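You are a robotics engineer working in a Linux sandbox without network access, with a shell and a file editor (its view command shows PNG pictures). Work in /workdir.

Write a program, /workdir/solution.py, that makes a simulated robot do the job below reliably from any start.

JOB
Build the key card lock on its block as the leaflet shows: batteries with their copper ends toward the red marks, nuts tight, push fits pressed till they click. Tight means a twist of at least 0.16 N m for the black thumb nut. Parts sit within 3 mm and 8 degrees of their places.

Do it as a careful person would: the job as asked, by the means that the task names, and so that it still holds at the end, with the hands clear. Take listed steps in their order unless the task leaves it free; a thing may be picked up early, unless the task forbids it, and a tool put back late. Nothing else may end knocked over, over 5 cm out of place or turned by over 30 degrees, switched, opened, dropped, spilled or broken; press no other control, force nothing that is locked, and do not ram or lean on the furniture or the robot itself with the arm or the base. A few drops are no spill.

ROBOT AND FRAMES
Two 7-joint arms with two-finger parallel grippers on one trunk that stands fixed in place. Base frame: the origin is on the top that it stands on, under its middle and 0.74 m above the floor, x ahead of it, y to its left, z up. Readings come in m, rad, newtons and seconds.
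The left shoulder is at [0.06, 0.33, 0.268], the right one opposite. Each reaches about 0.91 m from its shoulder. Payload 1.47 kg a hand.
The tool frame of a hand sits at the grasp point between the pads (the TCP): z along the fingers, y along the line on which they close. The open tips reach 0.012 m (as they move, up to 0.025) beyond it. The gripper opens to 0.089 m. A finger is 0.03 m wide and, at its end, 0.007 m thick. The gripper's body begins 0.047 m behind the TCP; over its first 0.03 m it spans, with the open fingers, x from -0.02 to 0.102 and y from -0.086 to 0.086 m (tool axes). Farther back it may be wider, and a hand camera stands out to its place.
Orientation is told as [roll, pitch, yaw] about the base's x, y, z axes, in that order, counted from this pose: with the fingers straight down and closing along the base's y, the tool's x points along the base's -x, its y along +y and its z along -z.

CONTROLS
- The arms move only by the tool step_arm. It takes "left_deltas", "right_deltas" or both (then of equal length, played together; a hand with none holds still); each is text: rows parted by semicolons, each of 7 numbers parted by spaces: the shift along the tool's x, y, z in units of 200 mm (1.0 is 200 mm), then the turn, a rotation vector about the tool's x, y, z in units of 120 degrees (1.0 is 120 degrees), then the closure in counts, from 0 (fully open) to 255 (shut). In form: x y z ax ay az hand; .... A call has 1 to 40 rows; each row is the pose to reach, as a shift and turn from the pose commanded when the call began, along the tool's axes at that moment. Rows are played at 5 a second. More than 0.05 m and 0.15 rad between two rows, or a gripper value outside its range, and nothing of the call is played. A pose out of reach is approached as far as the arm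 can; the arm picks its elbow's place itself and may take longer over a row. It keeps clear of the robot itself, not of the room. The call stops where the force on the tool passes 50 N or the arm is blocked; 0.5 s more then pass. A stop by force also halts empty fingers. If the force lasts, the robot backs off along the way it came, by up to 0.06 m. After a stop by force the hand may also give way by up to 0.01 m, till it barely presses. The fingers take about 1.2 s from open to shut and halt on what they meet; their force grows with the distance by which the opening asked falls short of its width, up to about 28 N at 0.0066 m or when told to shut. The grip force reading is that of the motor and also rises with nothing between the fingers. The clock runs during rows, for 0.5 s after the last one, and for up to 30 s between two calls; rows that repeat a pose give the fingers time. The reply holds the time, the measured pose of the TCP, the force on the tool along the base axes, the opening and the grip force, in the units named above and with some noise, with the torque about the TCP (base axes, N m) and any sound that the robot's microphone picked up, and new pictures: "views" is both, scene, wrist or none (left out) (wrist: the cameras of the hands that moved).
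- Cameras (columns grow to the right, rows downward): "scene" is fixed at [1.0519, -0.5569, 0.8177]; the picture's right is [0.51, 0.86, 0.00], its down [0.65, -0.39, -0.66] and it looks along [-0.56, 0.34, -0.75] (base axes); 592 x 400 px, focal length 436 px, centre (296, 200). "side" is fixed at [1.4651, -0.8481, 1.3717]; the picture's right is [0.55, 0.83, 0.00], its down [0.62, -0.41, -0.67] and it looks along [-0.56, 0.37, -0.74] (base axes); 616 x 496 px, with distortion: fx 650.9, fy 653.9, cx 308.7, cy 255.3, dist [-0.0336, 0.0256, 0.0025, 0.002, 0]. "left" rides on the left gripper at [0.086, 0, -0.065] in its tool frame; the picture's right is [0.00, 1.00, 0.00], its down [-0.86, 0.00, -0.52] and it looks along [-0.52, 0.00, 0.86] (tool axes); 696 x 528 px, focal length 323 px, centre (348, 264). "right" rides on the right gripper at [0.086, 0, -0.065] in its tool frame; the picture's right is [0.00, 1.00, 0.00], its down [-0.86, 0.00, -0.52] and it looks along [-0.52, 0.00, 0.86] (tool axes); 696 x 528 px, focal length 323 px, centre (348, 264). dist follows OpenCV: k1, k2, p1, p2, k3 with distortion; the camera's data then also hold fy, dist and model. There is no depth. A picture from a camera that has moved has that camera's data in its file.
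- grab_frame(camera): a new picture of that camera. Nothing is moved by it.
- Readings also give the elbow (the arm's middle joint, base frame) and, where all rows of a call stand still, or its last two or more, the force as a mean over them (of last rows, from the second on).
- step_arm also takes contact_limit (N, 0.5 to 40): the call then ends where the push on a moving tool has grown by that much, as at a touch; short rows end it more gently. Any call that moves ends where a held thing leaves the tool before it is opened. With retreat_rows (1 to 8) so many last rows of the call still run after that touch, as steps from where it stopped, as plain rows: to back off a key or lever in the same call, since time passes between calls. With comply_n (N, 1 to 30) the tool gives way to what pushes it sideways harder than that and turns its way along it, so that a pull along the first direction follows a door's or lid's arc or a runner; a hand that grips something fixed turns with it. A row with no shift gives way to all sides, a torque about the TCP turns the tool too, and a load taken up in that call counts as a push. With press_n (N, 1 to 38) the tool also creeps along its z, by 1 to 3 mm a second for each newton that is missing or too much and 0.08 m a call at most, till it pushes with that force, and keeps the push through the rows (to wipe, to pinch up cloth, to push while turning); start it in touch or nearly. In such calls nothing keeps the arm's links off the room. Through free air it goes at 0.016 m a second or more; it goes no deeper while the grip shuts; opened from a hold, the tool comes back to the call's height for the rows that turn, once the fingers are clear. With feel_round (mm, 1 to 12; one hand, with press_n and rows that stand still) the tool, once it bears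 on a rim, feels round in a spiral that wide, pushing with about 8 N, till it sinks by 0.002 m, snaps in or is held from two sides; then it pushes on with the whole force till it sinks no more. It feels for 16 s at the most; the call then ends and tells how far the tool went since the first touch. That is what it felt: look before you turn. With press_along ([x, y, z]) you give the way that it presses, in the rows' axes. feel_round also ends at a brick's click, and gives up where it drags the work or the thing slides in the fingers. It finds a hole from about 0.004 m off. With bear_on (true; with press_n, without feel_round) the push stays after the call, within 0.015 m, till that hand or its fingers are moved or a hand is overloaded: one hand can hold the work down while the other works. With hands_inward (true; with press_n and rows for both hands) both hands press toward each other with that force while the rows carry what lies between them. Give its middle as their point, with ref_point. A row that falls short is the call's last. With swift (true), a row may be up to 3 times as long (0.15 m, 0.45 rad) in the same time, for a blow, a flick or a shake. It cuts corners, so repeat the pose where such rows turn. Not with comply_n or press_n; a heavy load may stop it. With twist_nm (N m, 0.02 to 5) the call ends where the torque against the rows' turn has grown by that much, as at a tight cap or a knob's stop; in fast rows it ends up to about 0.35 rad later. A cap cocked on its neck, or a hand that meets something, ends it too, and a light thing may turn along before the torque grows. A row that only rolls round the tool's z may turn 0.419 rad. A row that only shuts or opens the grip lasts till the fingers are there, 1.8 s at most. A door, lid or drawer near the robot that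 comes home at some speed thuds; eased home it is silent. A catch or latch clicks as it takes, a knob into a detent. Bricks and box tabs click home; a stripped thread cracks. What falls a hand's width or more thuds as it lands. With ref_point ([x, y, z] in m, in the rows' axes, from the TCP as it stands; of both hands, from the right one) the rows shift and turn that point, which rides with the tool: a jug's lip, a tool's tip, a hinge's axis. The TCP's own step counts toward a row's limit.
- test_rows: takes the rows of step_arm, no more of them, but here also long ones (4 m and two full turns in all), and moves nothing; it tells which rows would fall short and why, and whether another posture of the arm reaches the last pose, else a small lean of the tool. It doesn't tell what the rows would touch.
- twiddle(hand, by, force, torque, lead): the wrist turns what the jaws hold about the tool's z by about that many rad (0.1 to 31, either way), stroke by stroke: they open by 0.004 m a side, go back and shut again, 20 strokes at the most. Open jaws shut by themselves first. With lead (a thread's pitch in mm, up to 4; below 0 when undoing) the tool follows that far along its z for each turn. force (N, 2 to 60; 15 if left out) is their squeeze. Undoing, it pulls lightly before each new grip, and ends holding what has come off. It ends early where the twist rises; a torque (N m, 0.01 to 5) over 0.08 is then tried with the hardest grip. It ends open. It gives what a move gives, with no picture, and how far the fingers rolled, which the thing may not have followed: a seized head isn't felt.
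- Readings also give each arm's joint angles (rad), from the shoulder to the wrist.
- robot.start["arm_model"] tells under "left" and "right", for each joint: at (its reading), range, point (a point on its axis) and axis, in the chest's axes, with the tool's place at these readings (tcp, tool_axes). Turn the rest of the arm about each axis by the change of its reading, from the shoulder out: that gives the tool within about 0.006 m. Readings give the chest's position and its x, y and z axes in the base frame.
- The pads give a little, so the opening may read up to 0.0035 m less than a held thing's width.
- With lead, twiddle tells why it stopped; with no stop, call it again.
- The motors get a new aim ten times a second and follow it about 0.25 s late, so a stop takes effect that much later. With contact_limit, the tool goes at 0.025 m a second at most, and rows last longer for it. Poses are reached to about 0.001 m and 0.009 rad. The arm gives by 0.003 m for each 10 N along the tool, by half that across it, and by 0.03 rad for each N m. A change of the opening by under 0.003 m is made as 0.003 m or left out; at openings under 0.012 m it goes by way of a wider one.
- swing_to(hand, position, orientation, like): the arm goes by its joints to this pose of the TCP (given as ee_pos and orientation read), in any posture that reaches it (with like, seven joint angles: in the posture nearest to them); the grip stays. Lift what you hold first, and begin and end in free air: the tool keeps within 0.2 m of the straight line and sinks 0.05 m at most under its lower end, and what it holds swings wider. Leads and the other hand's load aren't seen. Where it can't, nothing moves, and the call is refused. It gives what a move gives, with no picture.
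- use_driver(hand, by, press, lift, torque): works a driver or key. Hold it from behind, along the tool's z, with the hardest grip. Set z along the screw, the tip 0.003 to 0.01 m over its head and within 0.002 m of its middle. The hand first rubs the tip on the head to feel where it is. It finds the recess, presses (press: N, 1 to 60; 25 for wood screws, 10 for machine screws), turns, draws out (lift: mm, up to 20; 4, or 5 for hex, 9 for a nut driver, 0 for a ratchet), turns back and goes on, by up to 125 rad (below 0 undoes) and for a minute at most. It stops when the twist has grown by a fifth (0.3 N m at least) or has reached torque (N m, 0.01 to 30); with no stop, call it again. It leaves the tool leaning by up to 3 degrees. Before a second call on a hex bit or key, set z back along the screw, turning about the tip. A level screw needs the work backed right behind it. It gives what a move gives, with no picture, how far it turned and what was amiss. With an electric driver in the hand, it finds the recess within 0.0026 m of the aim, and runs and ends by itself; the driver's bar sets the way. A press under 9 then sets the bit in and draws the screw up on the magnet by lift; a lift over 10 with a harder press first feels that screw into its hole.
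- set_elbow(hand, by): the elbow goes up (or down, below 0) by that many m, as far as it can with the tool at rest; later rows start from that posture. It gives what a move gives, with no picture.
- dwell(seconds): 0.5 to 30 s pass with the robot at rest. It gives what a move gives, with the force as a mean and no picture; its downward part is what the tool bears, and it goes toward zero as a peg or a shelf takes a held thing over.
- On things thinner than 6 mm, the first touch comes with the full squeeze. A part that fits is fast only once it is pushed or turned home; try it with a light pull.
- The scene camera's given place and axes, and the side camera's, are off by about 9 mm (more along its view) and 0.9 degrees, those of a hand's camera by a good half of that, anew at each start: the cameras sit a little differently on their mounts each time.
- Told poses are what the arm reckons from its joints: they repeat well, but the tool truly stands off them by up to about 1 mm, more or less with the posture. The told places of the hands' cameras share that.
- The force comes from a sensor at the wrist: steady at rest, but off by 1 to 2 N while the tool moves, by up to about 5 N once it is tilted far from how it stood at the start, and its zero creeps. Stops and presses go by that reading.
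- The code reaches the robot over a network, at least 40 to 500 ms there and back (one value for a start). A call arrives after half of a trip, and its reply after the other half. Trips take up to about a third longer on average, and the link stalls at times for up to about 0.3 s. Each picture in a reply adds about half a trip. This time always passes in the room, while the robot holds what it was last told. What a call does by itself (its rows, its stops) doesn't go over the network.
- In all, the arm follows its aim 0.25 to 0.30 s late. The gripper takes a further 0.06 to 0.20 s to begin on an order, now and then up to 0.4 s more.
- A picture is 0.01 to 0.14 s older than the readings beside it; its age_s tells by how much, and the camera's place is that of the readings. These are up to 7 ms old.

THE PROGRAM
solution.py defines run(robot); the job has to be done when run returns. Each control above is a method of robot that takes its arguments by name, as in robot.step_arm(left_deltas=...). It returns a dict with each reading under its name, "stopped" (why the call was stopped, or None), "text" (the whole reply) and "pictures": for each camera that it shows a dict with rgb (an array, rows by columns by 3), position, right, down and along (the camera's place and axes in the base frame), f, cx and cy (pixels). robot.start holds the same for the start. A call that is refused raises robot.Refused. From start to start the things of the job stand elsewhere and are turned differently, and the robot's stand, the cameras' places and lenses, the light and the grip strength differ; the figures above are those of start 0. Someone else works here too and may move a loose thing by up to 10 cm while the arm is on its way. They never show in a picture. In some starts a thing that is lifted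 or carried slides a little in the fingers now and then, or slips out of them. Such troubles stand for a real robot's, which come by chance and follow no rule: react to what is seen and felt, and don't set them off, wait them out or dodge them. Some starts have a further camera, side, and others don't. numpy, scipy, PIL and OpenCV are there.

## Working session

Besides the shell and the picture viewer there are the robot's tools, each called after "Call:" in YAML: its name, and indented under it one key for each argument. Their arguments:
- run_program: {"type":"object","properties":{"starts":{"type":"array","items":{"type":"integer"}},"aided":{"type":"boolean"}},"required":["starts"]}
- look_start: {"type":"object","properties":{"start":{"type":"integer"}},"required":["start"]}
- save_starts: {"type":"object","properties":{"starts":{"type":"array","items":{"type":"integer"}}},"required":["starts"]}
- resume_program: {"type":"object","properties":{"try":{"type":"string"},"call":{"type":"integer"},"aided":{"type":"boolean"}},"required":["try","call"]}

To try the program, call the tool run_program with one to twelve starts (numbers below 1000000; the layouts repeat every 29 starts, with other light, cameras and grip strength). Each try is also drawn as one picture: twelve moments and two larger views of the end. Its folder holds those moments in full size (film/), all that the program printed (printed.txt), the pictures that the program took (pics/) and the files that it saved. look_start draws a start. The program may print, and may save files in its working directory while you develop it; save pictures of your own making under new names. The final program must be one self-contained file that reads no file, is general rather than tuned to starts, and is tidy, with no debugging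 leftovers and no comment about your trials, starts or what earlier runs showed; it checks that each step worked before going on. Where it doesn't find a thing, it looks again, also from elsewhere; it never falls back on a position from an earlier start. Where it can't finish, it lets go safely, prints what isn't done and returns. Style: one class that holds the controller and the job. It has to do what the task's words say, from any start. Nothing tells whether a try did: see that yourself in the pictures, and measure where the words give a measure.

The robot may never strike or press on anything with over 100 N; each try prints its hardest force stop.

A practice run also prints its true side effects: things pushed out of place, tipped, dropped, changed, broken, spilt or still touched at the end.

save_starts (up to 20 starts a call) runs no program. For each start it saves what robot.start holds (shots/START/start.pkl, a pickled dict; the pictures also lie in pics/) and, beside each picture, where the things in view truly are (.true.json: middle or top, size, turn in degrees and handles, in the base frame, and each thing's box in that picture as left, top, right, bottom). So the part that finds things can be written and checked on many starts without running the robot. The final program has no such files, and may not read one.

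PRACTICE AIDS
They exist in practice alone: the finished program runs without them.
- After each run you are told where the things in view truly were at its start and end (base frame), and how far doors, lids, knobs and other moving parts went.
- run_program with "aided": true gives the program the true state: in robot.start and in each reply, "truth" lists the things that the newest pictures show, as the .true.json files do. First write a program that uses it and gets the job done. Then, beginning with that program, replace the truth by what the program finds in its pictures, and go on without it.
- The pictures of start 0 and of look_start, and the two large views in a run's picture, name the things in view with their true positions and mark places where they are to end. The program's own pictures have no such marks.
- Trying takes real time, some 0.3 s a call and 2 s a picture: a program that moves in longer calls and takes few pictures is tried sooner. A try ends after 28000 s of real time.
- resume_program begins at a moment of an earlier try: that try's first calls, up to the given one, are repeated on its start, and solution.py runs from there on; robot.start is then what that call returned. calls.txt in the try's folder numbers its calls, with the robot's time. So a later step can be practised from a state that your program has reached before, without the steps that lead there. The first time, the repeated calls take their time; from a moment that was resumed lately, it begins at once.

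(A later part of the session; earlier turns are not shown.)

```bash
cd /workdir; ls; ls dev runs; wc dev/s*.py; cat dev/build.sh
```

```text
dev
pics
runs
shots
solution.py
start0
tmp
dev:
base0.py
blk.py
blockfit.pkl
blockfit2.pkl
build.sh
crop.py
data.py
ed.py
fin.py
fitall.py
fitlib.py
fitparts.py
geo.py
ins.py
mos.py
mv.py
partfit.pkl
parts0.py
s1_geo.py
s2_kit.py
s3_vision.py
s3b_find.py
s4_arm.py
s5_job.py
sec.sh
sheet.py
sol.py
t_block.py
t_confirm.py
t_loose.py
t_plan.py
t_travel.py
tl.sh
tr.py
x3.py
xdev.py

runs:
003_start6
004_start0
005_start0
006_start0
007_start0
008_start0
009_start0
010_start0
011_start0
012_start0
013_start0
014_start0
015_start0
016_start0
017_start0
018_start10
018_start13
018_start17
018_start2
018_start20
018_start22
018_start24
018_start26
018_start5
018_start9
019_start22
019_start24
019_start9
020_start1
020_start2
020_start20
020_start22
020_start24
020_start3
020_start4
020_start5
020_start6
020_start7
020_start8
020_start9
021_start1
021_start2
021_start20
021_start22
021_start24
021_start26
021_start4
021_start5
021_start6
021_start7
021_start9
022_start30
022_start31
022_start33
022_start34
022_start36
022_start38
022_start49
022_start51
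022_start55
023_start58
023_start61
023_start66
023_start67
023_start68
023_start69
023_start70
023_start71
023_start72
023_start80
024_start81
024_start82
024_start83
024_start84
024_start85
024_start86
024_start87
024_start88
024_start89
024_start90
   221   1307   9475 dev/s1_geo.py
   171   1586  10251 dev/s2_kit.py
   213   1517  11794 dev/s3_vision.py
   170   1202   9487 dev/s3b_find.py
   149    979   7030 dev/s4_arm.py
   764   4671  41430 dev/s5_job.py
    11     38    527 dev/sheet.py
  1688  11262  89467 dev/sol.py
  3387  22562 179461 total
cd /workdir/dev; F="s1_geo.py s2_kit.py s3_vision.py s3b_find.py s4_arm.py s5_job.py"; cat $F "$@" > ../solution.py; cat $F > sol.py; python -c "import ast;ast.parse(open('../solution.py').read())"
```

```bash
cd /workdir; cat dev/s5_job.py
```

```text
# ---------------------------------------------------------------- the job

HANDS = ('left', 'right')
PARKED = {'left': pose((0.2, 0.68, 0.38), pointing(-90 * DEG)), 'right': pose((0.2, -0.68, 0.38), pointing(90 * DEG))}
CRUISE = 0.068
SLACK = 0.018
MOST_LEAN = 61 * DEG
UPRIGHT = pose((0, 0, MAT_TOP))
GOLDEN_ANGLE = 137.5 * DEG
ON_BLOCK = (0.005, 0.005, 0.0007, 0.002, 0.002, 0.03)


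class LockBuilder:
    def __init__(self, robot):
        self.robot, self.reply, self.arms = robot, robot.start, {}
        for hand in HANDS:
            self.hand, self.arms[hand] = hand, make_arm(robot.start, hand)
            vars(self.arm).update(aim=self.tool(), readings=1, opening=FULL_OPENING, correction=None, barred=[])
        self.block, self.parts, self.rests, self.last_seen, self.cramped = None, [], [], {}, set()
        self.held, self.clicked, self.troubles = None, False, (RuntimeError, robot.Refused)

    def run(self):
        steps = [(name, seat) for name, kind in KINDS.items() for seat in kind.seats]
        try:
            self.clear_the_view()
            self.find_block()
            self.find_parts()
            while steps:
                self.measure_seated(self.complete(*steps[0]))
                steps.pop(0)
        except self.troubles as trouble:
            print(f'Giving up, since {trouble}. Not done:', ', '.join(name for name, _ in steps))
        try:
            for part in self.parts:
                if part.name == 'lever' and part.seat is not None:
                    self.straighten(part)
            self.let_go()
            self.park()
        except self.troubles as trouble:
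            print(f'The hand is not parked, since {trouble}.')

    def complete(self, name, seat):
        """Does one step of the leaflet; after a mishap it frees the hand, looks afresh and starts the step over."""
        for attempt in range(8):
            try:
                if attempt:
                    self.let_go()
                    self.measure_block(self.look_at(self.block[:3, 3]))
                    self.forget_moved(self.survey(attempt))
                for other in KINDS:
                    if self.missing(other) and (attempt or other == name):
                        self.find_again(other, attempt)
                return self.mount(name, seat)
            except self.troubles as trouble:
                print(f'Looking again, since {trouble}.')
        raise RuntimeError(f'the {name} would not go on')

    # ------------------------------------------------------------ moving

    @property
    def arm(self):
        return self.arms[self.hand]

    def reading(self, name):
        return np.array(self.reply[f'{self.hand}_{name}'])

    def tool(self):
        turn = Rotation.from_euler('xyz', self.reading('orientation')).as_matrix() @ DOWN
        return pose(self.reading('ee_pos'), turn)

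    def note(self, reply, aim=None):
        """Takes in a reply, and keeps track of the commanded pose, from which the rows of the next call count."""
        self.reply, arm = reply, self.arm
        self.clicked |= 'snap' in reply['text']
        if aim is None or gap(aim, self.tool())[0] > 1.5 * MM or gap(aim, self.tool())[1] > 0.012:
            arm.aim, arm.readings = self.tool(), int(aim is not None)
        else:
            arm.readings = min(arm.readings + 1, 4)
            arm.aim = between(aim, self.tool(), 1 / arm.readings)
        if self.held:
            self.held.frame = self.tool() @ self.held.in_hand
            if 'left the tool' in (reply['stopped'] or '') or self.reading('gripper_width') < 0.5 * self.held.grip.width:
                part, self.held = self.held, None
                self.lose(part, 'slipped out')

    def play(self, poses, **options):
        """Runs the tool through the poses, one for each row, and tells whether nothing stopped it."""
        counts = round(255 * (1 - self.arm.opening / FULL_OPENING))
        for first in range(0, len(poses), 40):
            steps = [inv(self.arm.aim) @ frame for frame in poses[first:first + 40]]
            rows = [' '.join(f'{value:.6f}' for value in (*step[:3, 3] / 0.2, *rotvec(step) / (120 * DEG)))
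                    for step in steps]
            text = '; '.join(f'{row} {counts}' for row in rows)
            reply = self.robot.step_arm(**{self.hand + '_deltas': text}, **options)
            self.note(reply, None if reply['stopped'] or 'press_n' in options else self.arm.aim @ steps[-1])
            if reply['stopped'] or 'out of reach' in reply['text']:
                return False
        return True

    def move(self, target, step=0.03, **options):
        return self.play(line(self.arm.aim, target, step) + [target], **options)

    def set_opening(self, opening):
        self.arm.opening = float(np.clip(opening, 0, FULL_OPENING))
        self.play([self.arm.aim] * 3)
        return float(self.reading('gripper_width'))

    def press(self, force, stroke=()):
        """Pushes straight down with this force, and then either goes through a stroke or gives way to the sides."""
        down, options = (-self.arm.aim[2, :3]).round(4).tolist(), {} if stroke else {'comply_n': 1.5}
        return self.play([self.arm.aim] * 7 + list(stroke), press_n=force, press_along=down, **options)

    def ease(self):
        """Takes the push off after a press, without sliding over what was pressed."""
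        if not self.swing(raised(self.tool(), 0.3 * MM), self.reading('joint angles')):
            self.press(1)

    def swing(self, target, joints=None):
        """Goes to a pose by the joints' shortest way, as a rule with the elbow up, and tells whether that worked."""
        angles = Rotation.from_matrix(target[:3, :3] @ DOWN).as_euler('xyz')
        like = posture(self.arm, target) if joints is None else joints
        try:
            self.note(self.robot.swing_to(hand=self.hand, position=target[:3, 3].tolist(), orientation=angles.tolist(),
                                          like=like.tolist()))
        except self.robot.Refused:
            return False
        return not self.reply['stopped']

    def load(self):
        """What rides on the tool."""
        held = [(self.held.shape, self.held.in_hand)] if self.held else []
        return [(gripper_shape(round(self.arm.opening / MM)), np.eye(4))] + held

    def route(self, target, height):
        """Stops on the way to above the target at which nothing of the load is under this height.

        A swing arches upward, so a held part, which should not fall far if it slips, gets more stops."""
        points = outline(self.load())

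        def lifted(frame):
            return within_reach(self.arm, raised(frame, max(0.0, height - apply(frame, points)[:, 2].min())))

        start, end = lifted(self.arm.aim), lifted(target)
        count = 1 + int(gap(start, end)[0] / 0.25) * bool(self.held)
        middle = np.linspace(self.posture_now(start), posture(self.arm, end), count + 1)[1:-1]
        return [start] + [lifted(forward(self.arm, joints)[0]) for joints in middle] + [end]

    def posture_now(self, tool):
        """The joint angles that a short move from here to this pose would leave."""
        joints = posture(self.arm, tool)
        joints[6] += 2 * np.pi * np.round((self.reading('joint angles')[6] - joints[6]) / (2 * np.pi))
        return joints

    def room_on(self, stops):
        """The least room that the arm and its load have as they swing from stop to stop."""
        scene, load = self.obstacles(self.held), self.load()
        postures = [self.posture_now(stops[0])] + [posture(self.arm, stop) for stop in stops[1:]]
        way = [joints for a, b in zip(postures, postures[1:]) for joints in np.linspace(a, b, int(np.abs(b - a).max() / 0.07) + 2)]
        return min(min(clearance(scene, riding(load, forward(self.arm, joints)[0])),
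                       self.elbow_room(self.arm, joints) + 0.02) for joints in way)

    def travel(self, target):
        """Goes up, swings across just high enough to clear everything, and comes down to the target."""
        lowest = min(outline(riding(self.load(), frame))[:, 2].min() for frame in (self.arm.aim, target))
        best = -np.inf, None
        for height in np.unique(np.maximum(lowest, CRUISE + np.r_[0:0.07:0.014, 0.08:0.25:0.04])):
            stops = self.route(target, height)
            room = self.room_on(stops)
            best = (room, stops) if room > best[0] + MM else best
            if room > 0.009:
                break
        first, *stops = best[1]
        arrived = self.move(first) and all(map(self.swing, stops)) and self.move(target)
        if not arrived or gap(self.tool(), target)[0] > 0.005 or gap(self.tool(), target)[1] > 0.03:
            self.arm.barred.append(target)
            raise RuntimeError('the arm did not arrive')

    def use(self, hand):
        """Changes over to this hand, with the other one out of the way."""
        if hand != self.hand:
            self.park()
            self.hand = hand
        if self.block is not None and self.arm.correction is None:
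            self.calibrate_camera()

    def park(self):
        self.travel(PARKED[self.hand])

    def clear_the_view(self):
        for self.hand in HANDS:
            self.move(raised(self.arm.aim, max(0.0, PARKED[self.hand][2, 3] - self.arm.aim[2, 3])))
            self.swing(PARKED[self.hand])

    # ------------------------------------------------------------ planning

    def things(self, *but):
        """What lies on the table, as far as it is known, without these parts."""
        parts = [(part.shape, part.frame) for part in self.parts if not any(part is other for other in but)]
        return [] if self.block is None else [(BLOCK, self.block)] + parts + self.rests

    def leaflet(self):
        return [] if self.block is None else [(LEAFLET, self.block)]

    def obstacles(self, *but):
        columns = [(COLUMN, pose(arm.points[0] * (1, 1, 0))) for arm in self.arms.values()]
        return self.things(*but) + columns + self.leaflet()

    def elbow_room(self, arm, joints):
        """How far an arm's links stay from the leaflet, the table and the room round the other arm's shoulder."""
        links = link_points(arm, joints)
        across = np.linalg.norm((links - arm.points[0] * (1, -1, 1))[:, :2], axis=1).min()
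        return min(distances(self.leaflet(), links).min() - 0.05, links[:, 2].min() - 0.1, across - 0.25)

    def effort(self, hand, tool, opening, scene, rise=0.06):
        """How awkward it is for a hand to come down to this pose; infinite if it can't."""
        arm = self.arms[hand]
        joints = posture(arm, tool)
        cost = strain(arm, joints)
        if cost < np.inf:
            cost = max(cost, strain(arm, posture(arm, raised(tool, rise))))
        if cost == np.inf or self.elbow_room(arm, joints) < 0:
            return np.inf
        cost += 3 * sum(gap(tool, barred)[0] < 0.1 and gap(tool, barred)[1] < 0.2 for barred in arm.barred)
        room = gripper_room(scene, tool, opening)
        return np.inf if room < 0.2 * MM else cost + max(0.0, 1 - room / 0.003)

    def change_cost(self, hand):
        return (hand != self.hand) * (1.0 + (self.arms[hand].correction is None))

    def plan(self, part, places, floor, sprung=0.0, most_lean=MOST_LEAN):
        """The easiest way to take a part to one of these places, where the fingertips stay above floor, or None."""
        options, start = [], part.frame
        for grip in part.kind.grips:
            for axes in grasp_axes(grip):
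                for place in places if slant(start[:3, :3] @ axes[:, 2]) < MOST_LEAN else []:
                    turns = [frame[:3, :3] @ axes for frame in (start, place)]
                    leans = np.array([slant(turn[:, 2]) for turn in turns])
                    if leans[1] < most_lean:
                        sight = sum(max(0.0, slant(turn @ (-0.6, 0, 0.8)) - 0.8) for turn in turns)
                        cost = grip.cost + leans @ (0.4 + leans) + 2 * sight + 0.3 * gap(start, place)[1]
                        options.append((cost, grip, axes, place))
        best, scene = SimpleNamespace(cost=np.inf), self.obstacles(part)
        for tried, (cost, grip, axes, place) in enumerate(sorted(options, key=lambda option: option[0])):
            if cost >= best.cost or (tried > 500 and best.cost < np.inf):
                break
            hands = None
            for lowest in MAT_TOP + np.array([2.5, 3.3, 4.2, 7, 11, 17, 25]) * MM:
                grasp, quality = best_hold(part.shape, grip, axes, [(start, lowest), (place, floor)])
                if quality < 0.25:
                    break
                tools = start @ grasp, raised(place, sprung) @ grasp
                able = [hand for hand, arm in self.arms.items() if best.cost - cost - self.change_cost(hand)
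                        > sum(strain(arm, posture(arm, tool)) for tool in tools)]
                if not able or all(gripper_room(scene, tool, grip.width + spare) > 0.7 * MM
                                   for tool, spare in zip(tools, (0, part.kind.slack))):
                    hands = able
                    break
            if not hands:
                continue
            slack = SLACK if gripper_room(scene, tools[0], grip.width + SLACK) > 0.7 * MM else SLACK / 3
            for hand in hands:
                total = cost + 3 * (1 - quality) + self.change_cost(hand) + (slack < SLACK)
                for tool, spare in zip(tools, (slack, part.kind.slack)):
                    total += self.effort(hand, tool, grip.width + spare, scene) if total < best.cost else 0
                if total < best.cost:
                    best = SimpleNamespace(cost=total, hand=hand, grip=grip, grasp=grasp, place=place, slack=slack)
        return best if best.cost < np.inf else None

    def plan_halt(self, part):
        """A way to set a part down at a free and handy spot of the mat, as upright as can be, or None."""
        size = part.shape.radius
        spots = apply(self.block, grid(*((low + size / 2 + 0.02, high - size / 2 - 0.02) for low, high in MAT), 0.015))
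        reach = np.min([np.linalg.norm((spots - arm.points[0])[:, :2], axis=1) for arm in self.arms.values()], axis=0)
        spot = spots[np.argmax(distances(self.obstacles(part), spots, size + 0.05) - 0.3 * np.abs(reach - 0.45))]
        for rest in righted(part.name, part.frame):
            plan = self.plan(part, [flat(*spot[:2], 0, yaw * DEG) @ rest for yaw in range(0, 360, 45)], MAT_TOP + 0.002)
            if plan:
                return plan
        return None

    # ------------------------------------------------------------ seeing

    def look(self):
        picture = self.robot.grab_frame(camera=self.hand)['pictures'][self.hand]
        hides = [(gripper_shape(round(float(self.reading('gripper_width')) / MM)), self.tool())]
        return make_view(picture, np.eye(4) if self.arm.correction is None else self.arm.correction, hides)

    def look_at(self, point, distance=0.3, floor=0.12, tilt=(0, 0, 0)):
< truncated lines 289-487 >
... = seek(views[0], BLOCK, level, others, span, 2 * span)
                found = fit(views, BLOCK, start, others, ON_BLOCK, windows=(6, 4, 2.5, 1.5, 1))
                best = found if found.share > max(0.6, best.share + 0.15) else best
        if best.share > 0.5:
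            self.set_block(best.frame)

    def confirm(self, part, least_score):
        """Takes a close look at a loose part, which may have been moved, and gives its pose."""
        view, others, frame = self.look(), self.things(part), part.frame
        on_mat = outline([(part.shape, frame)])[:, 2].min() < MAT_TOP + 0.02
        read_colours([view], without_rests(others, part.name) if on_mat else [], self.block)
        best = judge([view], part.shape, frame, others, 0.004, 6 * DEG)
        area = around(apply(frame, part.shape.centre), np.clip(1.5 * part.shape.radius, 0.02, 0.11))
        for match in search([view], part.shape, frame, area, others, 3, yaws_alike(part.name, frame))[:int(on_mat)]:
            best = match if match.score > best.score + 0.1 and match.share > best.share + 0.03 else best
        if best.score < least_score or apart(part.shape, best.frame, frame) > 0.008:
            self.lose(part, 'is not where it was')
        return best.frame

    def measure_held(self, view):
        """Measures how far the held part has slid along the fingers and tipped between them."""
        part, tool, others = self.held, self.tool(), self.things(self.held)
        edges = visible_edges(view, part.shape, part.frame, others, most=250)
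        if len(edges.points) > 12:
            slides = np.arange(-3, 8, 0.5)[:, None] * MM * tool[:3, 2]
            start = pose(slides[edge_scores(edges, part.frame, slides, 1)[0].argmax()]) @ part.frame
            sigmas = (0.3 * MM, 0, 2 * MM, 0, 0.01, 0.01 * (part.name == 'cover'))
            found = fit([view], part.shape, start, others, sigmas, tool @ pose(apply(part.in_hand, part.grip.centre)),
                        (2.5, 1.5, 1))
            slide = (apply(found.frame, part.grip.centre) - apply(part.frame, part.grip.centre)) @ tool[:3, 2]
            if found.share > 0.4:
                part.frame = pose(-slide * tool[:3, 2] * (abs(slide) < 1.1 * MM)) @ found.frame
                part.in_hand = inv(tool) @ part.frame

    def measure_seated(self, part):
        self.arm.opening = 0.06
        self.play([raised(self.arm.aim, 0.015)] * 4)
        view = self.look()
        self.measure_block([view])
        found = fit([view], part.shape, part.frame, self.things(part), (0.002, 0.002, 0, 0, 0, 0.05))
        if found.share > 0.5:
            part.frame = found.frame

    # ------------------------------------------------------------ handling

    def approach(self, part, plan):
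        """The way of the open fingers down to a part, from a height at which they clear whatever lies on the mat."""
        tool = part.frame @ plan.grasp
        near = pose(0.028 * way_up(tool)) @ tool
        return raised(near, max(0.002, CRUISE - 0.014 - outline(riding(self.load(), near))[:, 2].min())), near, tool

    def reach_round(self, part, plan):
        """Lowers the open fingers round a part, and tells whether they got there without touching anything."""
        above, near, tool = self.approach(part, plan)
        return self.move(above) and self.play(line(above, near) + line(near, tool) + [tool], contact_limit=6)

    def hover(self, part, plan):
        self.use(plan.hand)
        self.arm.opening = plan.grip.width + plan.slack
        self.travel(self.approach(part, plan)[0])

    def take(self, part, plan):
        if not self.reach_round(part, plan):
            self.cramped.add(part.name)
            self.lose(part, 'has something in the way of the fingers')
        if apart(part.shape, self.confirm(part, 0.36), part.frame) > 0.003:
            self.lose(part, 'has been moved')
        if abs(self.set_opening(plan.grip.width - 0.012) - plan.grip.width) > 2.5 * MM:
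            self.lose(part, 'was missed by the fingers')
        part.grip, part.in_hand = plan.grip, squeezed(plan.grip, inv(self.tool()) @ part.frame)
        part.home, self.held = self.tool() @ part.in_hand, part
        self.move(raised(self.arm.aim, 0.022), 0.008)

    def release(self, slack=SLACK / 2):
        self.held = None
        self.set_opening(float(self.reading('gripper_width')) + slack)
        self.move(pose(0.025 * way_up(self.arm.aim)) @ self.arm.aim, 0.01)

    def let_go(self):
        """Frees the hand; what it still holds is set down gently at its home, which is where it was taken."""
        part = self.held
        if part:
            tool = part.home @ inv(part.in_hand)
            self.travel(raised(tool, 0.03))
            self.move(raised(tool, -0.002), 0.004, contact_limit=3)
            part.frame = part.home
        self.release(SLACK / 3)

    def touch(self, tool, beyond=0.002):
        """Comes down to this pose with the closed fingertips till they touch, and tells how high above it that is."""
        self.arm.opening, above = 0.0, raised(tool, 0.018)
        if gap(self.arm.aim, above) @ np.array([5, 1]) < 0.45:
            self.play(line(self.arm.aim, above, 0.008) + [above] * 4)
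        else:
            self.travel(above)
        self.move(raised(tool, -beyond), 0.003, contact_limit=3)
        return self.tool()[2, 3] - tool[2, 3]

    def drag(self, part):
        """Slides a hemmed-in part toward free room, with the slanted fingertips on its rear edge, if that can be done."""
        scene, middle, options = self.obstacles(part), apply(part.frame, part.shape.centre), []
        top = outline([(part.shape, part.frame)])[:, 2].max()

        def room(shift):
            on_mat = np.min((MAT - apply(inv(self.block), middle + shift)[:2, None]) * BOTH)
            return min(clearance(scene, [(part.shape, pose(shift) @ part.frame)]), on_mat)

        for yaw, length in product(yaw_of(part.frame) + np.arange(0, 360, 30) * DEG, (0.012, 0.024)):
            way = np.array([np.cos(yaw), np.sin(yaw), 0])
            rooms = [room(way * length * share) for share in (0, 0.3, 0.6, 1)]
            ray = way @ part.frame[:3, :3]
            behind = 1.003 - min(1, cast(part.shape, part.shape.centre - ray, ray[None])[0][0])
            point = (middle - way * behind) * (1, 1, 0) + (0, 0, top)
            for side in BOTH if min(rooms) >= min(0, rooms[0]) and rooms[-1] > rooms[0] + 0.003 else []:
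                tool = tips_on(point, yaw + np.pi * (side < 0), side * 25 * DEG)
                cost = max(self.effort(self.hand, at, 0, scene) for at in (tool, pose(way * length) @ tool))
                options.append((cost - 300 * rooms[-1], tool, pose(way * length)))
        cost, tool, shift = min(options, key=lambda option: option[0], default=(np.inf, None, None))
        if cost < np.inf:
            self.touch(tool, 0.008)
            self.press(6, line(self.arm.aim, shift @ self.arm.aim, 0.002))
            self.move(raised(self.arm.aim, 0.02), 0.005)
            part.frame = shift @ part.frame
            self.lose(part, 'had to be slid clear')

    def choose(self, name, seat):
        """The nearest loose part of a kind that can be taken straight to this seat, and the plan for that.

        If there is none, the nearest one, without a plan."""
        kind, centre = KINDS[name], SHAPES[name].centre
        parts = sorted(self.loose(name), key=lambda part: gap(part.frame, self.block @ seat)[0])
        if not parts:
            raise RuntimeError(f'the {name} is not to be seen')
        places = [self.block @ seat @ pose(centre, turn) @ pose(-centre) for turn in kind.alike]
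        for part in parts:
            plan = self.plan(part, places, MAT_TOP + seat[2, 3] + kind.floor, kind.sprung, kind.lean)
            if plan:
                return part, plan
        return parts[0], None

    def fetch(self, name, seat):
        """Picks up a part of a kind with a grip that suits this seat.

        If no grip suits both places, the part is first set down elsewhere or slid clear of its neighbours."""
        for _ in range(3):
            part, direct = self.choose(name, seat)
            plan = direct or self.plan_halt(part)
            if plan is None or name in self.cramped:
                self.cramped.discard(name)
                self.drag(part)
            if plan is None:
                self.lose(part, 'cannot be gripped where it seems to lie')
            self.hover(part, plan)
            planned, part.frame = part.frame, self.confirm(part, 0.6)
            if name == 'nut' or gap(part.frame, planned)[1] < 0.2:
                self.take(part, plan)
                if not direct:
                    part.home = plan.place
                    self.let_go()
                    self.lose(part, 'had to be set down for a better grip')
                part.goal = inv(self.block) @ plan.place
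                return part
        raise RuntimeError(f'the {name} does not lie still')

    def seat_now(self, part):
        """Where a part belongs: the spindle goes where the follower lies, and the lever where the spindle stands."""
        seat = self.block @ part.goal
        for under in self.parts:
            if (under.name, part.name) in (('follower', 'spindle'), ('spindle', 'lever')) and under.seat is not None:
                return under.frame @ inv(self.block @ under.seat) @ seat
        return seat

    def height(self, part):
        return (apply(part.frame, part.shape.centre) - apply(self.seat_now(part), part.shape.centre))[2]

    def over(self, part, height, aside=(0, 0), turn=0.0):
        """The tool's pose that puts the held part this high over its seat."""
        seat = self.seat_now(part)
        offset = pose(seat[:3, 3] + self.block[:3, :3] @ (*aside, height), (0, 0, turn)) @ pose(-seat[:3, 3])
        return offset @ seat @ inv(part.in_hand)

    def line_up(self, part):
        """Holds a part just over its seat and measures both. The cover would hide the block, so it stays aside."""
        self.travel(self.over(part, part.kind.entry + 0.012, (0, -0.11 if part.name == 'cover' else 0)))
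        view = self.look()
        self.measure_held(view)
        self.measure_block([view])
        self.move(self.over(part, part.kind.entry + 0.012))
        self.move(self.over(part, part.kind.entry + 0.004))

    def insert(self, part):
        """Lowers a part till it touches. While it catches on its seat, it is tried along a spiral round the spot where
        it got deepest. A push fit that is held over its button is pressed home in the same grip."""
        kind, self.clicked = part.kind, False
        pushed = kind.button is not None and not kind.sprung and np.hypot(*(kind.button - part.grip.centre)[:2]) < 0.015
        middle, count, presses, lowest = np.zeros(2), 0, 0, np.inf
        for attempt in range(60):
            radius = 0.4 * MM * np.sqrt(count)
            aside = middle + radius * np.array([np.cos(count * GOLDEN_ANGLE), np.sin(count * GOLDEN_ANGLE)])
            turn = (count % 3 - 1) * 0.4 * radius / part.shape.radius
            if attempt:
                self.play([raised(self.arm.aim, 0.002), *[self.over(part, self.height(part) + 0.002, aside, turn)] * 2])
            if attempt % 6 == 5:
                self.measure_held(self.look())
            self.move(self.over(part, -0.003, aside, turn), 0.004 if self.height(part) > 0.03 else 0.002, contact_limit=3)
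            height = self.height(part)
            if height < kind.entered + min(0.1 * count, 1.5) * MM:
                if not pushed or self.push_home() or self.height(part) < 0.002:
                    return
                presses += 1
            if height < lowest - 0.8 * MM:
                middle, count = aside, 0
            count, lowest = count + 1, min(lowest, height)
            if count > 40 or presses > 3:
                break
        raise RuntimeError(f'the {part.name} keeps catching on its seat')

    def push_home(self):
        """Presses harder and harder till it clicks, eases off again, and tells whether it clicked."""
        for force in (12, 21, 30, 38):
            if not self.clicked:
                self.press(force)
        self.ease()
        return self.clicked

    def poke(self, part):
        """Presses a push fit with the closed fingertips, unless they feel that it lies too high."""
        button, scene, options = apply(self.seat_now(part), part.kind.button), self.obstacles(part), []
        for yaw, lean in product(range(0, 360, 180 if part.name == 'battery' else 90), (0, 10, 20, 30)):
            tool = tips_on(button, yaw_of(self.block) + yaw * DEG, lean * DEG)
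            options.append((self.effort(self.hand, raised(tool, 0.001), 0, scene) + 3 * lean * DEG, tool))
        cost, tool = min(options, key=lambda option: option[0])
        if cost < np.inf:
            if self.touch(tool) < 0.0075:
                self.push_home()
            self.move(raised(self.arm.aim, 0.025))

    def screw_down(self, part):
        """Runs a nut down its thread, centring the fingers on it now and then, and tells whether it came tight."""
        self.press(4)
        start, rolled, stalls, blanks = self.tool()[:3, 3], 0.0, 0, 0
        for _ in range(12):
            self.note(self.robot.twiddle(hand=self.hand, by=11, force=20, torque=0.25, lead=PITCH / MM))
            rolled += float(self.reply['text'].partition('fingers rolled:')[2].partition('\n')[0] or 0)
            stalled, blank = (words in (self.reply['stopped'] or '') for words in ('torque asked for', 'on nothing'))
            stalls, blanks = stalls + stalled, blanks + blank
            if blanks > 1 or (stalled and (rolled > 0.8 * THREAD or stalls > 2)):
                return stalled
            self.set_opening(part.grip.width + 0.01)
            sunk = PITCH * min(rolled, THREAD) / (2 * np.pi)
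            self.move(pose(start - (0, 0, sunk), pointing(yaw_of(self.tool()) + np.pi)), 0.003)
        return False

    def straighten(self, lever):
        """Closes the fingers on the lever, which hangs a little on its loose spindle, to set it square to the block."""
        lever.frame = self.block @ lever.seat @ DROOP
        plan = self.plan(lever, [lever.frame], 0)
        if plan:
            self.hover(lever, plan)
            self.measure_block([self.look()])
            if self.reach_round(lever, plan):
                self.set_opening(plan.grip.width - 0.003)
            self.release()

    def mount(self, name, seat):
        part = self.fetch(name, seat)
        self.line_up(part)
        self.insert(part)
        self.held = None
        fast = self.screw_down(part) if name == 'nut' else part.kind.button is None
        self.release(part.kind.slack)
        part.frame = self.seat_now(part)
        if part.kind.button is not None and not self.clicked:
            self.poke(part)
        if not (fast or self.clicked):
            self.lose(part, 'did not come fast')
        part.seat = part.goal
        return part
```

```bash
cd /workdir; sed -n 286,490p dev/s5_job.py
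```

```text
        return make_view(picture, np.eye(4) if self.arm.correction is None else self.arm.correction, hides)

    def look_at(self, point, distance=0.3, floor=0.12, tilt=(0, 0, 0)):
        """A view of this point from above, or tilted so, by the hand that gets there most easily, if one does."""
        options = []
        for yaw in np.arange(0, 360, 30) * DEG:
            for lean in np.array([-15, 0, 20, 35]) * DEG:
                turn = pointing(yaw, lean)
                ray = turn @ CAMERA[:3, :3] @ (0, -0.196, 0.981)
                tool = pose(point - distance * ray - turn @ CAMERA[:3, 3], turn)
                tool = raised(tool, max(0.0, floor - tool[2, 3]))
                for hand in HANDS:
                    cost = self.effort(hand, tool, FULL_OPENING, self.obstacles(), 0) + self.change_cost(hand)
                    cost += 3 * slant(ray @ rot(tilt)) ** 2 + 0.1 * gap(self.arms[hand].aim, tool)[1]
                    options.append((cost, hand, tool))
        cost, hand, tool = min(options, key=lambda option: option[0])
        if cost == np.inf:
            return []
        self.use(hand)
        self.arm.opening = FULL_OPENING
        self.travel(tool)
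        return [self.look()]

    def block_guesses(self):
        """Places to look for the block: where the fixed cameras seem to show it, and then all over the table."""
        for camera in ('scene', 'side'):
            if camera in self.robot.start['pictures']:
                view = make_view(self.robot.grab_frame(camera=camera)['pictures'][camera])
                read_colours([view], [], None)
                for match in search([view], BLOCK, UPRIGHT, (np.eye(4), (0.1, 0.95), (-0.8, 0.8)), [], 4)[:1]:
                    yield match.frame[:3, 3]
        yield from grid((0.4, 0.65), (-0.45, 0.45), 0.25)

    def find_block(self):
        for point in self.block_guesses():
            self.use(min(HANDS, key=lambda hand: np.linalg.norm(point - self.arms[hand].points[0])))
            views = self.look_at(point, 0.39, 0.33)
            read_colours(views, [], None)
            for match in search(views, BLOCK, UPRIGHT, around(point, 0.2), [], 4):
                if match.share > 0.45 and match.score > 0.85:
                    try:
                        self.block = match.frame
                        return self.calibrate_camera()
                    except RuntimeError:
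                        self.park()
                        self.block = None
        raise RuntimeError('the block is nowhere to be seen')

    def calibrate_camera(self):
        """Looks at the block from four sides and from both ends to learn how the camera really sits on the hand."""
        self.arm.opening, views = FULL_OPENING, []
        others, out = self.things()[1:], self.block[:3, 3] - self.arm.points[0]
        height = max(0.115, outline(self.things())[:, 2].max() + 0.022)
        for end, yaw in zip((1, -1, 1, -1), np.arctan2(out[1], out[0]) + np.array([45, 135, 225, 315]) * DEG):
            tools = [pose(apply(self.block, (end * x, 0, height - MAT_TOP)), pointing(yaw))
                     for x in np.arange(0.12, -0.17, -0.04)]
            tools = [tool for tool in tools if self.effort(self.hand, tool, FULL_OPENING, self.obstacles(), 0) < 1]
            if tools:
                self.travel(tools[0])
                views.append(self.look())
        block = self.block
        for span, windows in ((0.015, (6, 4, 2.5, 1.5, 1)), (0.002, (2.5, 1.5, 1))):
            fits = [fit([view], BLOCK, seek(view, BLOCK, block, others, span, 3 * span), others, FREE, windows=windows)
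                    for view in views]
            matched = [found.matched[0] for found in fits if found.share > 0.35]
            if len(matched) < 3:
                raise RuntimeError(f'the {self.hand} camera could not be calibrated')
            correction, block = calibrate(matched, block)
            for view in views:
                view.camera = view.told @ correction
        if np.mean([found.share for found in fits]) < 0.45:
            raise RuntimeError(f'the {self.hand} camera does not show the block as it should')
        self.arm.correction = correction
        self.set_block(block)

    def survey(self, attempt=0):
        """Views of the whole mat, from other places at each attempt."""
        across = (-0.1, -0.04, -0.16)[attempt % 3]
        points = [apply(self.block, (x, across, 0)) for x in np.linspace(-0.3, 0.3, 5 + attempt % 2)]
        if np.linalg.norm(points[0] - self.arm.aim[:3, 3]) > np.linalg.norm(points[-1] - self.arm.aim[:3, 3]):
            points.reverse()
        return [view for point in points for view in self.look_at(point)]

    def loose(self, name):
        return [part for part in self.parts if part.seat is None and part.name == name]

    def missing(self, name):
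        return len(KINDS[name].seats) - sum(part.name == name for part in self.parts)

    def rests_missing(self, name):
        return name in RESTS and sum(rest is RESTS[name] for rest, _ in self.rests) < len(KINDS[name].seats)

    def add_part(self, name, frame):
        self.parts.append(SimpleNamespace(name=name, shape=SHAPES[name], kind=KINDS[name], frame=frame, seat=None))
        if self.rests_missing(name) and tilt_of(frame) < 0.05:
            self.rests.append((RESTS[name], frame))

    def forget(self, part):
        self.parts = [other for other in self.parts if other is not part]
        self.last_seen[part.name] = part.frame

    def lose(self, part, how):
        """Breaks off the work on a part whose place is no longer known."""
        self.forget(part)
        raise RuntimeError(f'the {part.name} {how}')

    def forget_moved(self, views):
        for part in [part for part in self.parts if part.seat is None and views]:
            others = self.things(part)
            read_colours(views, without_rests(others, part.name), self.block)
            near = best_views(views, outline([(part.shape, part.frame)]))
            if judge(near, part.shape, part.frame, others, 0.002, 0).score < 0.75:
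                self.forget(part)

    def find_parts(self):
        """Searches the mat for the parts as they lie ready."""
        views = self.survey()
        for name in EASIEST_SEEN_FIRST:
            shape = SHAPES[name]
            read_colours(views, self.things(), self.block)
            for match in search(views, ON_RESTS.get(name, shape), UPRIGHT, (self.block, *MAT), self.things(),
                                2 + 3 * self.missing(name), KINDS[name].yaws):
                taken = any(apart(shape, match.frame, part.frame) < shape.radius for part in self.loose(name))
                if self.missing(name) and match.score > 0.55 and not taken:
                    self.add_part(name, match.frame)

    def possible(self, name, found):
        """Those of the matches of a lost part that don't lie inside something else, the best first."""
        shape, scene = SHAPES[name], without_rests(self.obstacles(), name)
        found = [match for match in found if clearance(scene, [(shape, match.frame)]) > -0.004 and all(
            apart(shape, match.frame, part.frame) > 0.01 for part in self.parts if part.name == name)]
        return sorted(found, key=lambda match: -match.score)

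    def matches(self, name, views, area, level=0.0):
        """Where the views may show a lost part, lying in any way at this level above the mat."""
        poses = LIES[name] + [UPRIGHT] * bool(tilt_of(LIES[name][0]) > 0.05)
        return self.possible(name, [match for frame in poses for match in search(
            views, SHAPES[name], raised(frame, level), area, self.things(), 3, yaws_alike(name, frame))])

    def raised_matches(self, name, views, area, levels):
        read_colours(views, [], self.block)
        return [match for level in levels for match in self.matches(name, views, area, level)]

    def part_guesses(self, name, attempt):
        """Poses near which to look for a lost part: where it was last, and then where a survey seems to show it."""
        if name in self.last_seen:
            yield self.last_seen[name]
        views, margin, tried = self.survey(attempt), 0.015 * attempt * np.array(BOTH), []
        read_colours(views, without_rests(self.things(), name), self.block)
        found = self.matches(name, views, (self.block, *(MAT + margin)))
        for shape, frame in self.things():
            if shape is BLOCK or shape is SHAPES['cover']:
                levels = (0.042, 0.052) if shape is BLOCK else [frame[2, 3] + shape.high[2] - MAT_TOP]
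                found += self.raised_matches(name, views, (frame, *zip(shape.low[:2], shape.high[:2])), levels)
        for match in self.possible(name, found):
            if len(tried) < 4 and all(apart(SHAPES[name], match.frame, frame) > 0.05 for frame in tried):
                tried.append(match.frame)
                yield match.frame

    def inspect(self, name, guess):
        """Looks round a pose from three sides, and gives the best matches of a lost part there.

        The part may lie on the mat, on the block or the cover, or askew on something else."""
        shape, others = SHAPES[name], self.things()
        point = apply(guess, shape.centre) * (1, 1, 0) + (0, 0, MAT_TOP)
        levels = np.array([0.034, 0.041, 0.048, 0.056, 0.064, 0.074])
        levels = levels[distances(others, point + np.outer(levels, (0, 0, 1))) < 0.02]
        views = [view for angle in (0, 2.1, 4.2) for view in self.look_at(
            point + (0, 0, 0.05 * bool(len(levels))), 0.21, 0.135, 0.5 * np.array([np.cos(angle), np.sin(angle), 0]))]
        if not views:
            return []
        read_colours(views, without_rests(others, name), self.block)
        found = self.matches(name, views, around(point, 0.11))
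        if len(levels):
            found += self.raised_matches(name, views, around(point, 0.035), levels)
        found += [judge(views, shape, raised(guess, rise), others, 0.008, 0.15) for rise in (0, 0.004)[:1 + len(levels)]]
        return self.possible(name, [loosen(views, shape, match, others) for match in self.possible(name, found)[:3]])

    def find_again(self, name, attempt):
        """Looks for a lost part; the longer that takes, the poorer a match will do."""
        found = []
        for count, guess in enumerate(self.part_guesses(name, attempt)):
            found = self.possible(name, found + self.inspect(name, guess))
            if found and min(found[0].score, 1.7 * found[0].share) > 1.05 - 0.05 * count - 0.02 * attempt:
                return self.add_part(name, found[0].frame)

    def set_block(self, frame):
        """Takes on a new measure of the block. If it has slid, so has the board with all that lies on it."""
        before, after = (flat(*block[:2, 3], 0, yaw_of(block)) for block in (self.block, frame))
        slide = after @ inv(before) if gap(before, after) @ np.array([1, 0.3]) > 0.004 else np.eye(4)
        for part in self.parts:
            if part is not self.held:
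                part.frame = (slide if part.seat is None else frame @ inv(self.block)) @ part.frame
        self.block, self.rests = frame, [(rest, slide @ place) for rest, place in self.rests]

    def measure_block(self, views):
        """Measures the block afresh. It is taken to have slid only if it shows much better elsewhere."""
        level, others = flat(*self.block[:2, 3], MAT_TOP, yaw_of(self.block)), self.things()[1:]
        best = fit(views, BLOCK, level, others, ON_BLOCK)
        for span, enough in ((0.012, 0.65), (0.1, 0.4)):
            if views and best.share < enough:
                start = seek(views[0], BLOCK, level, others, span, 2 * span)
                found = fit(views, BLOCK, start, others, ON_BLOCK, windows=(6, 4, 2.5, 1.5, 1))
                best = found if found.share > max(0.6, best.share + 0.15) else best
        if best.share > 0.5:
```

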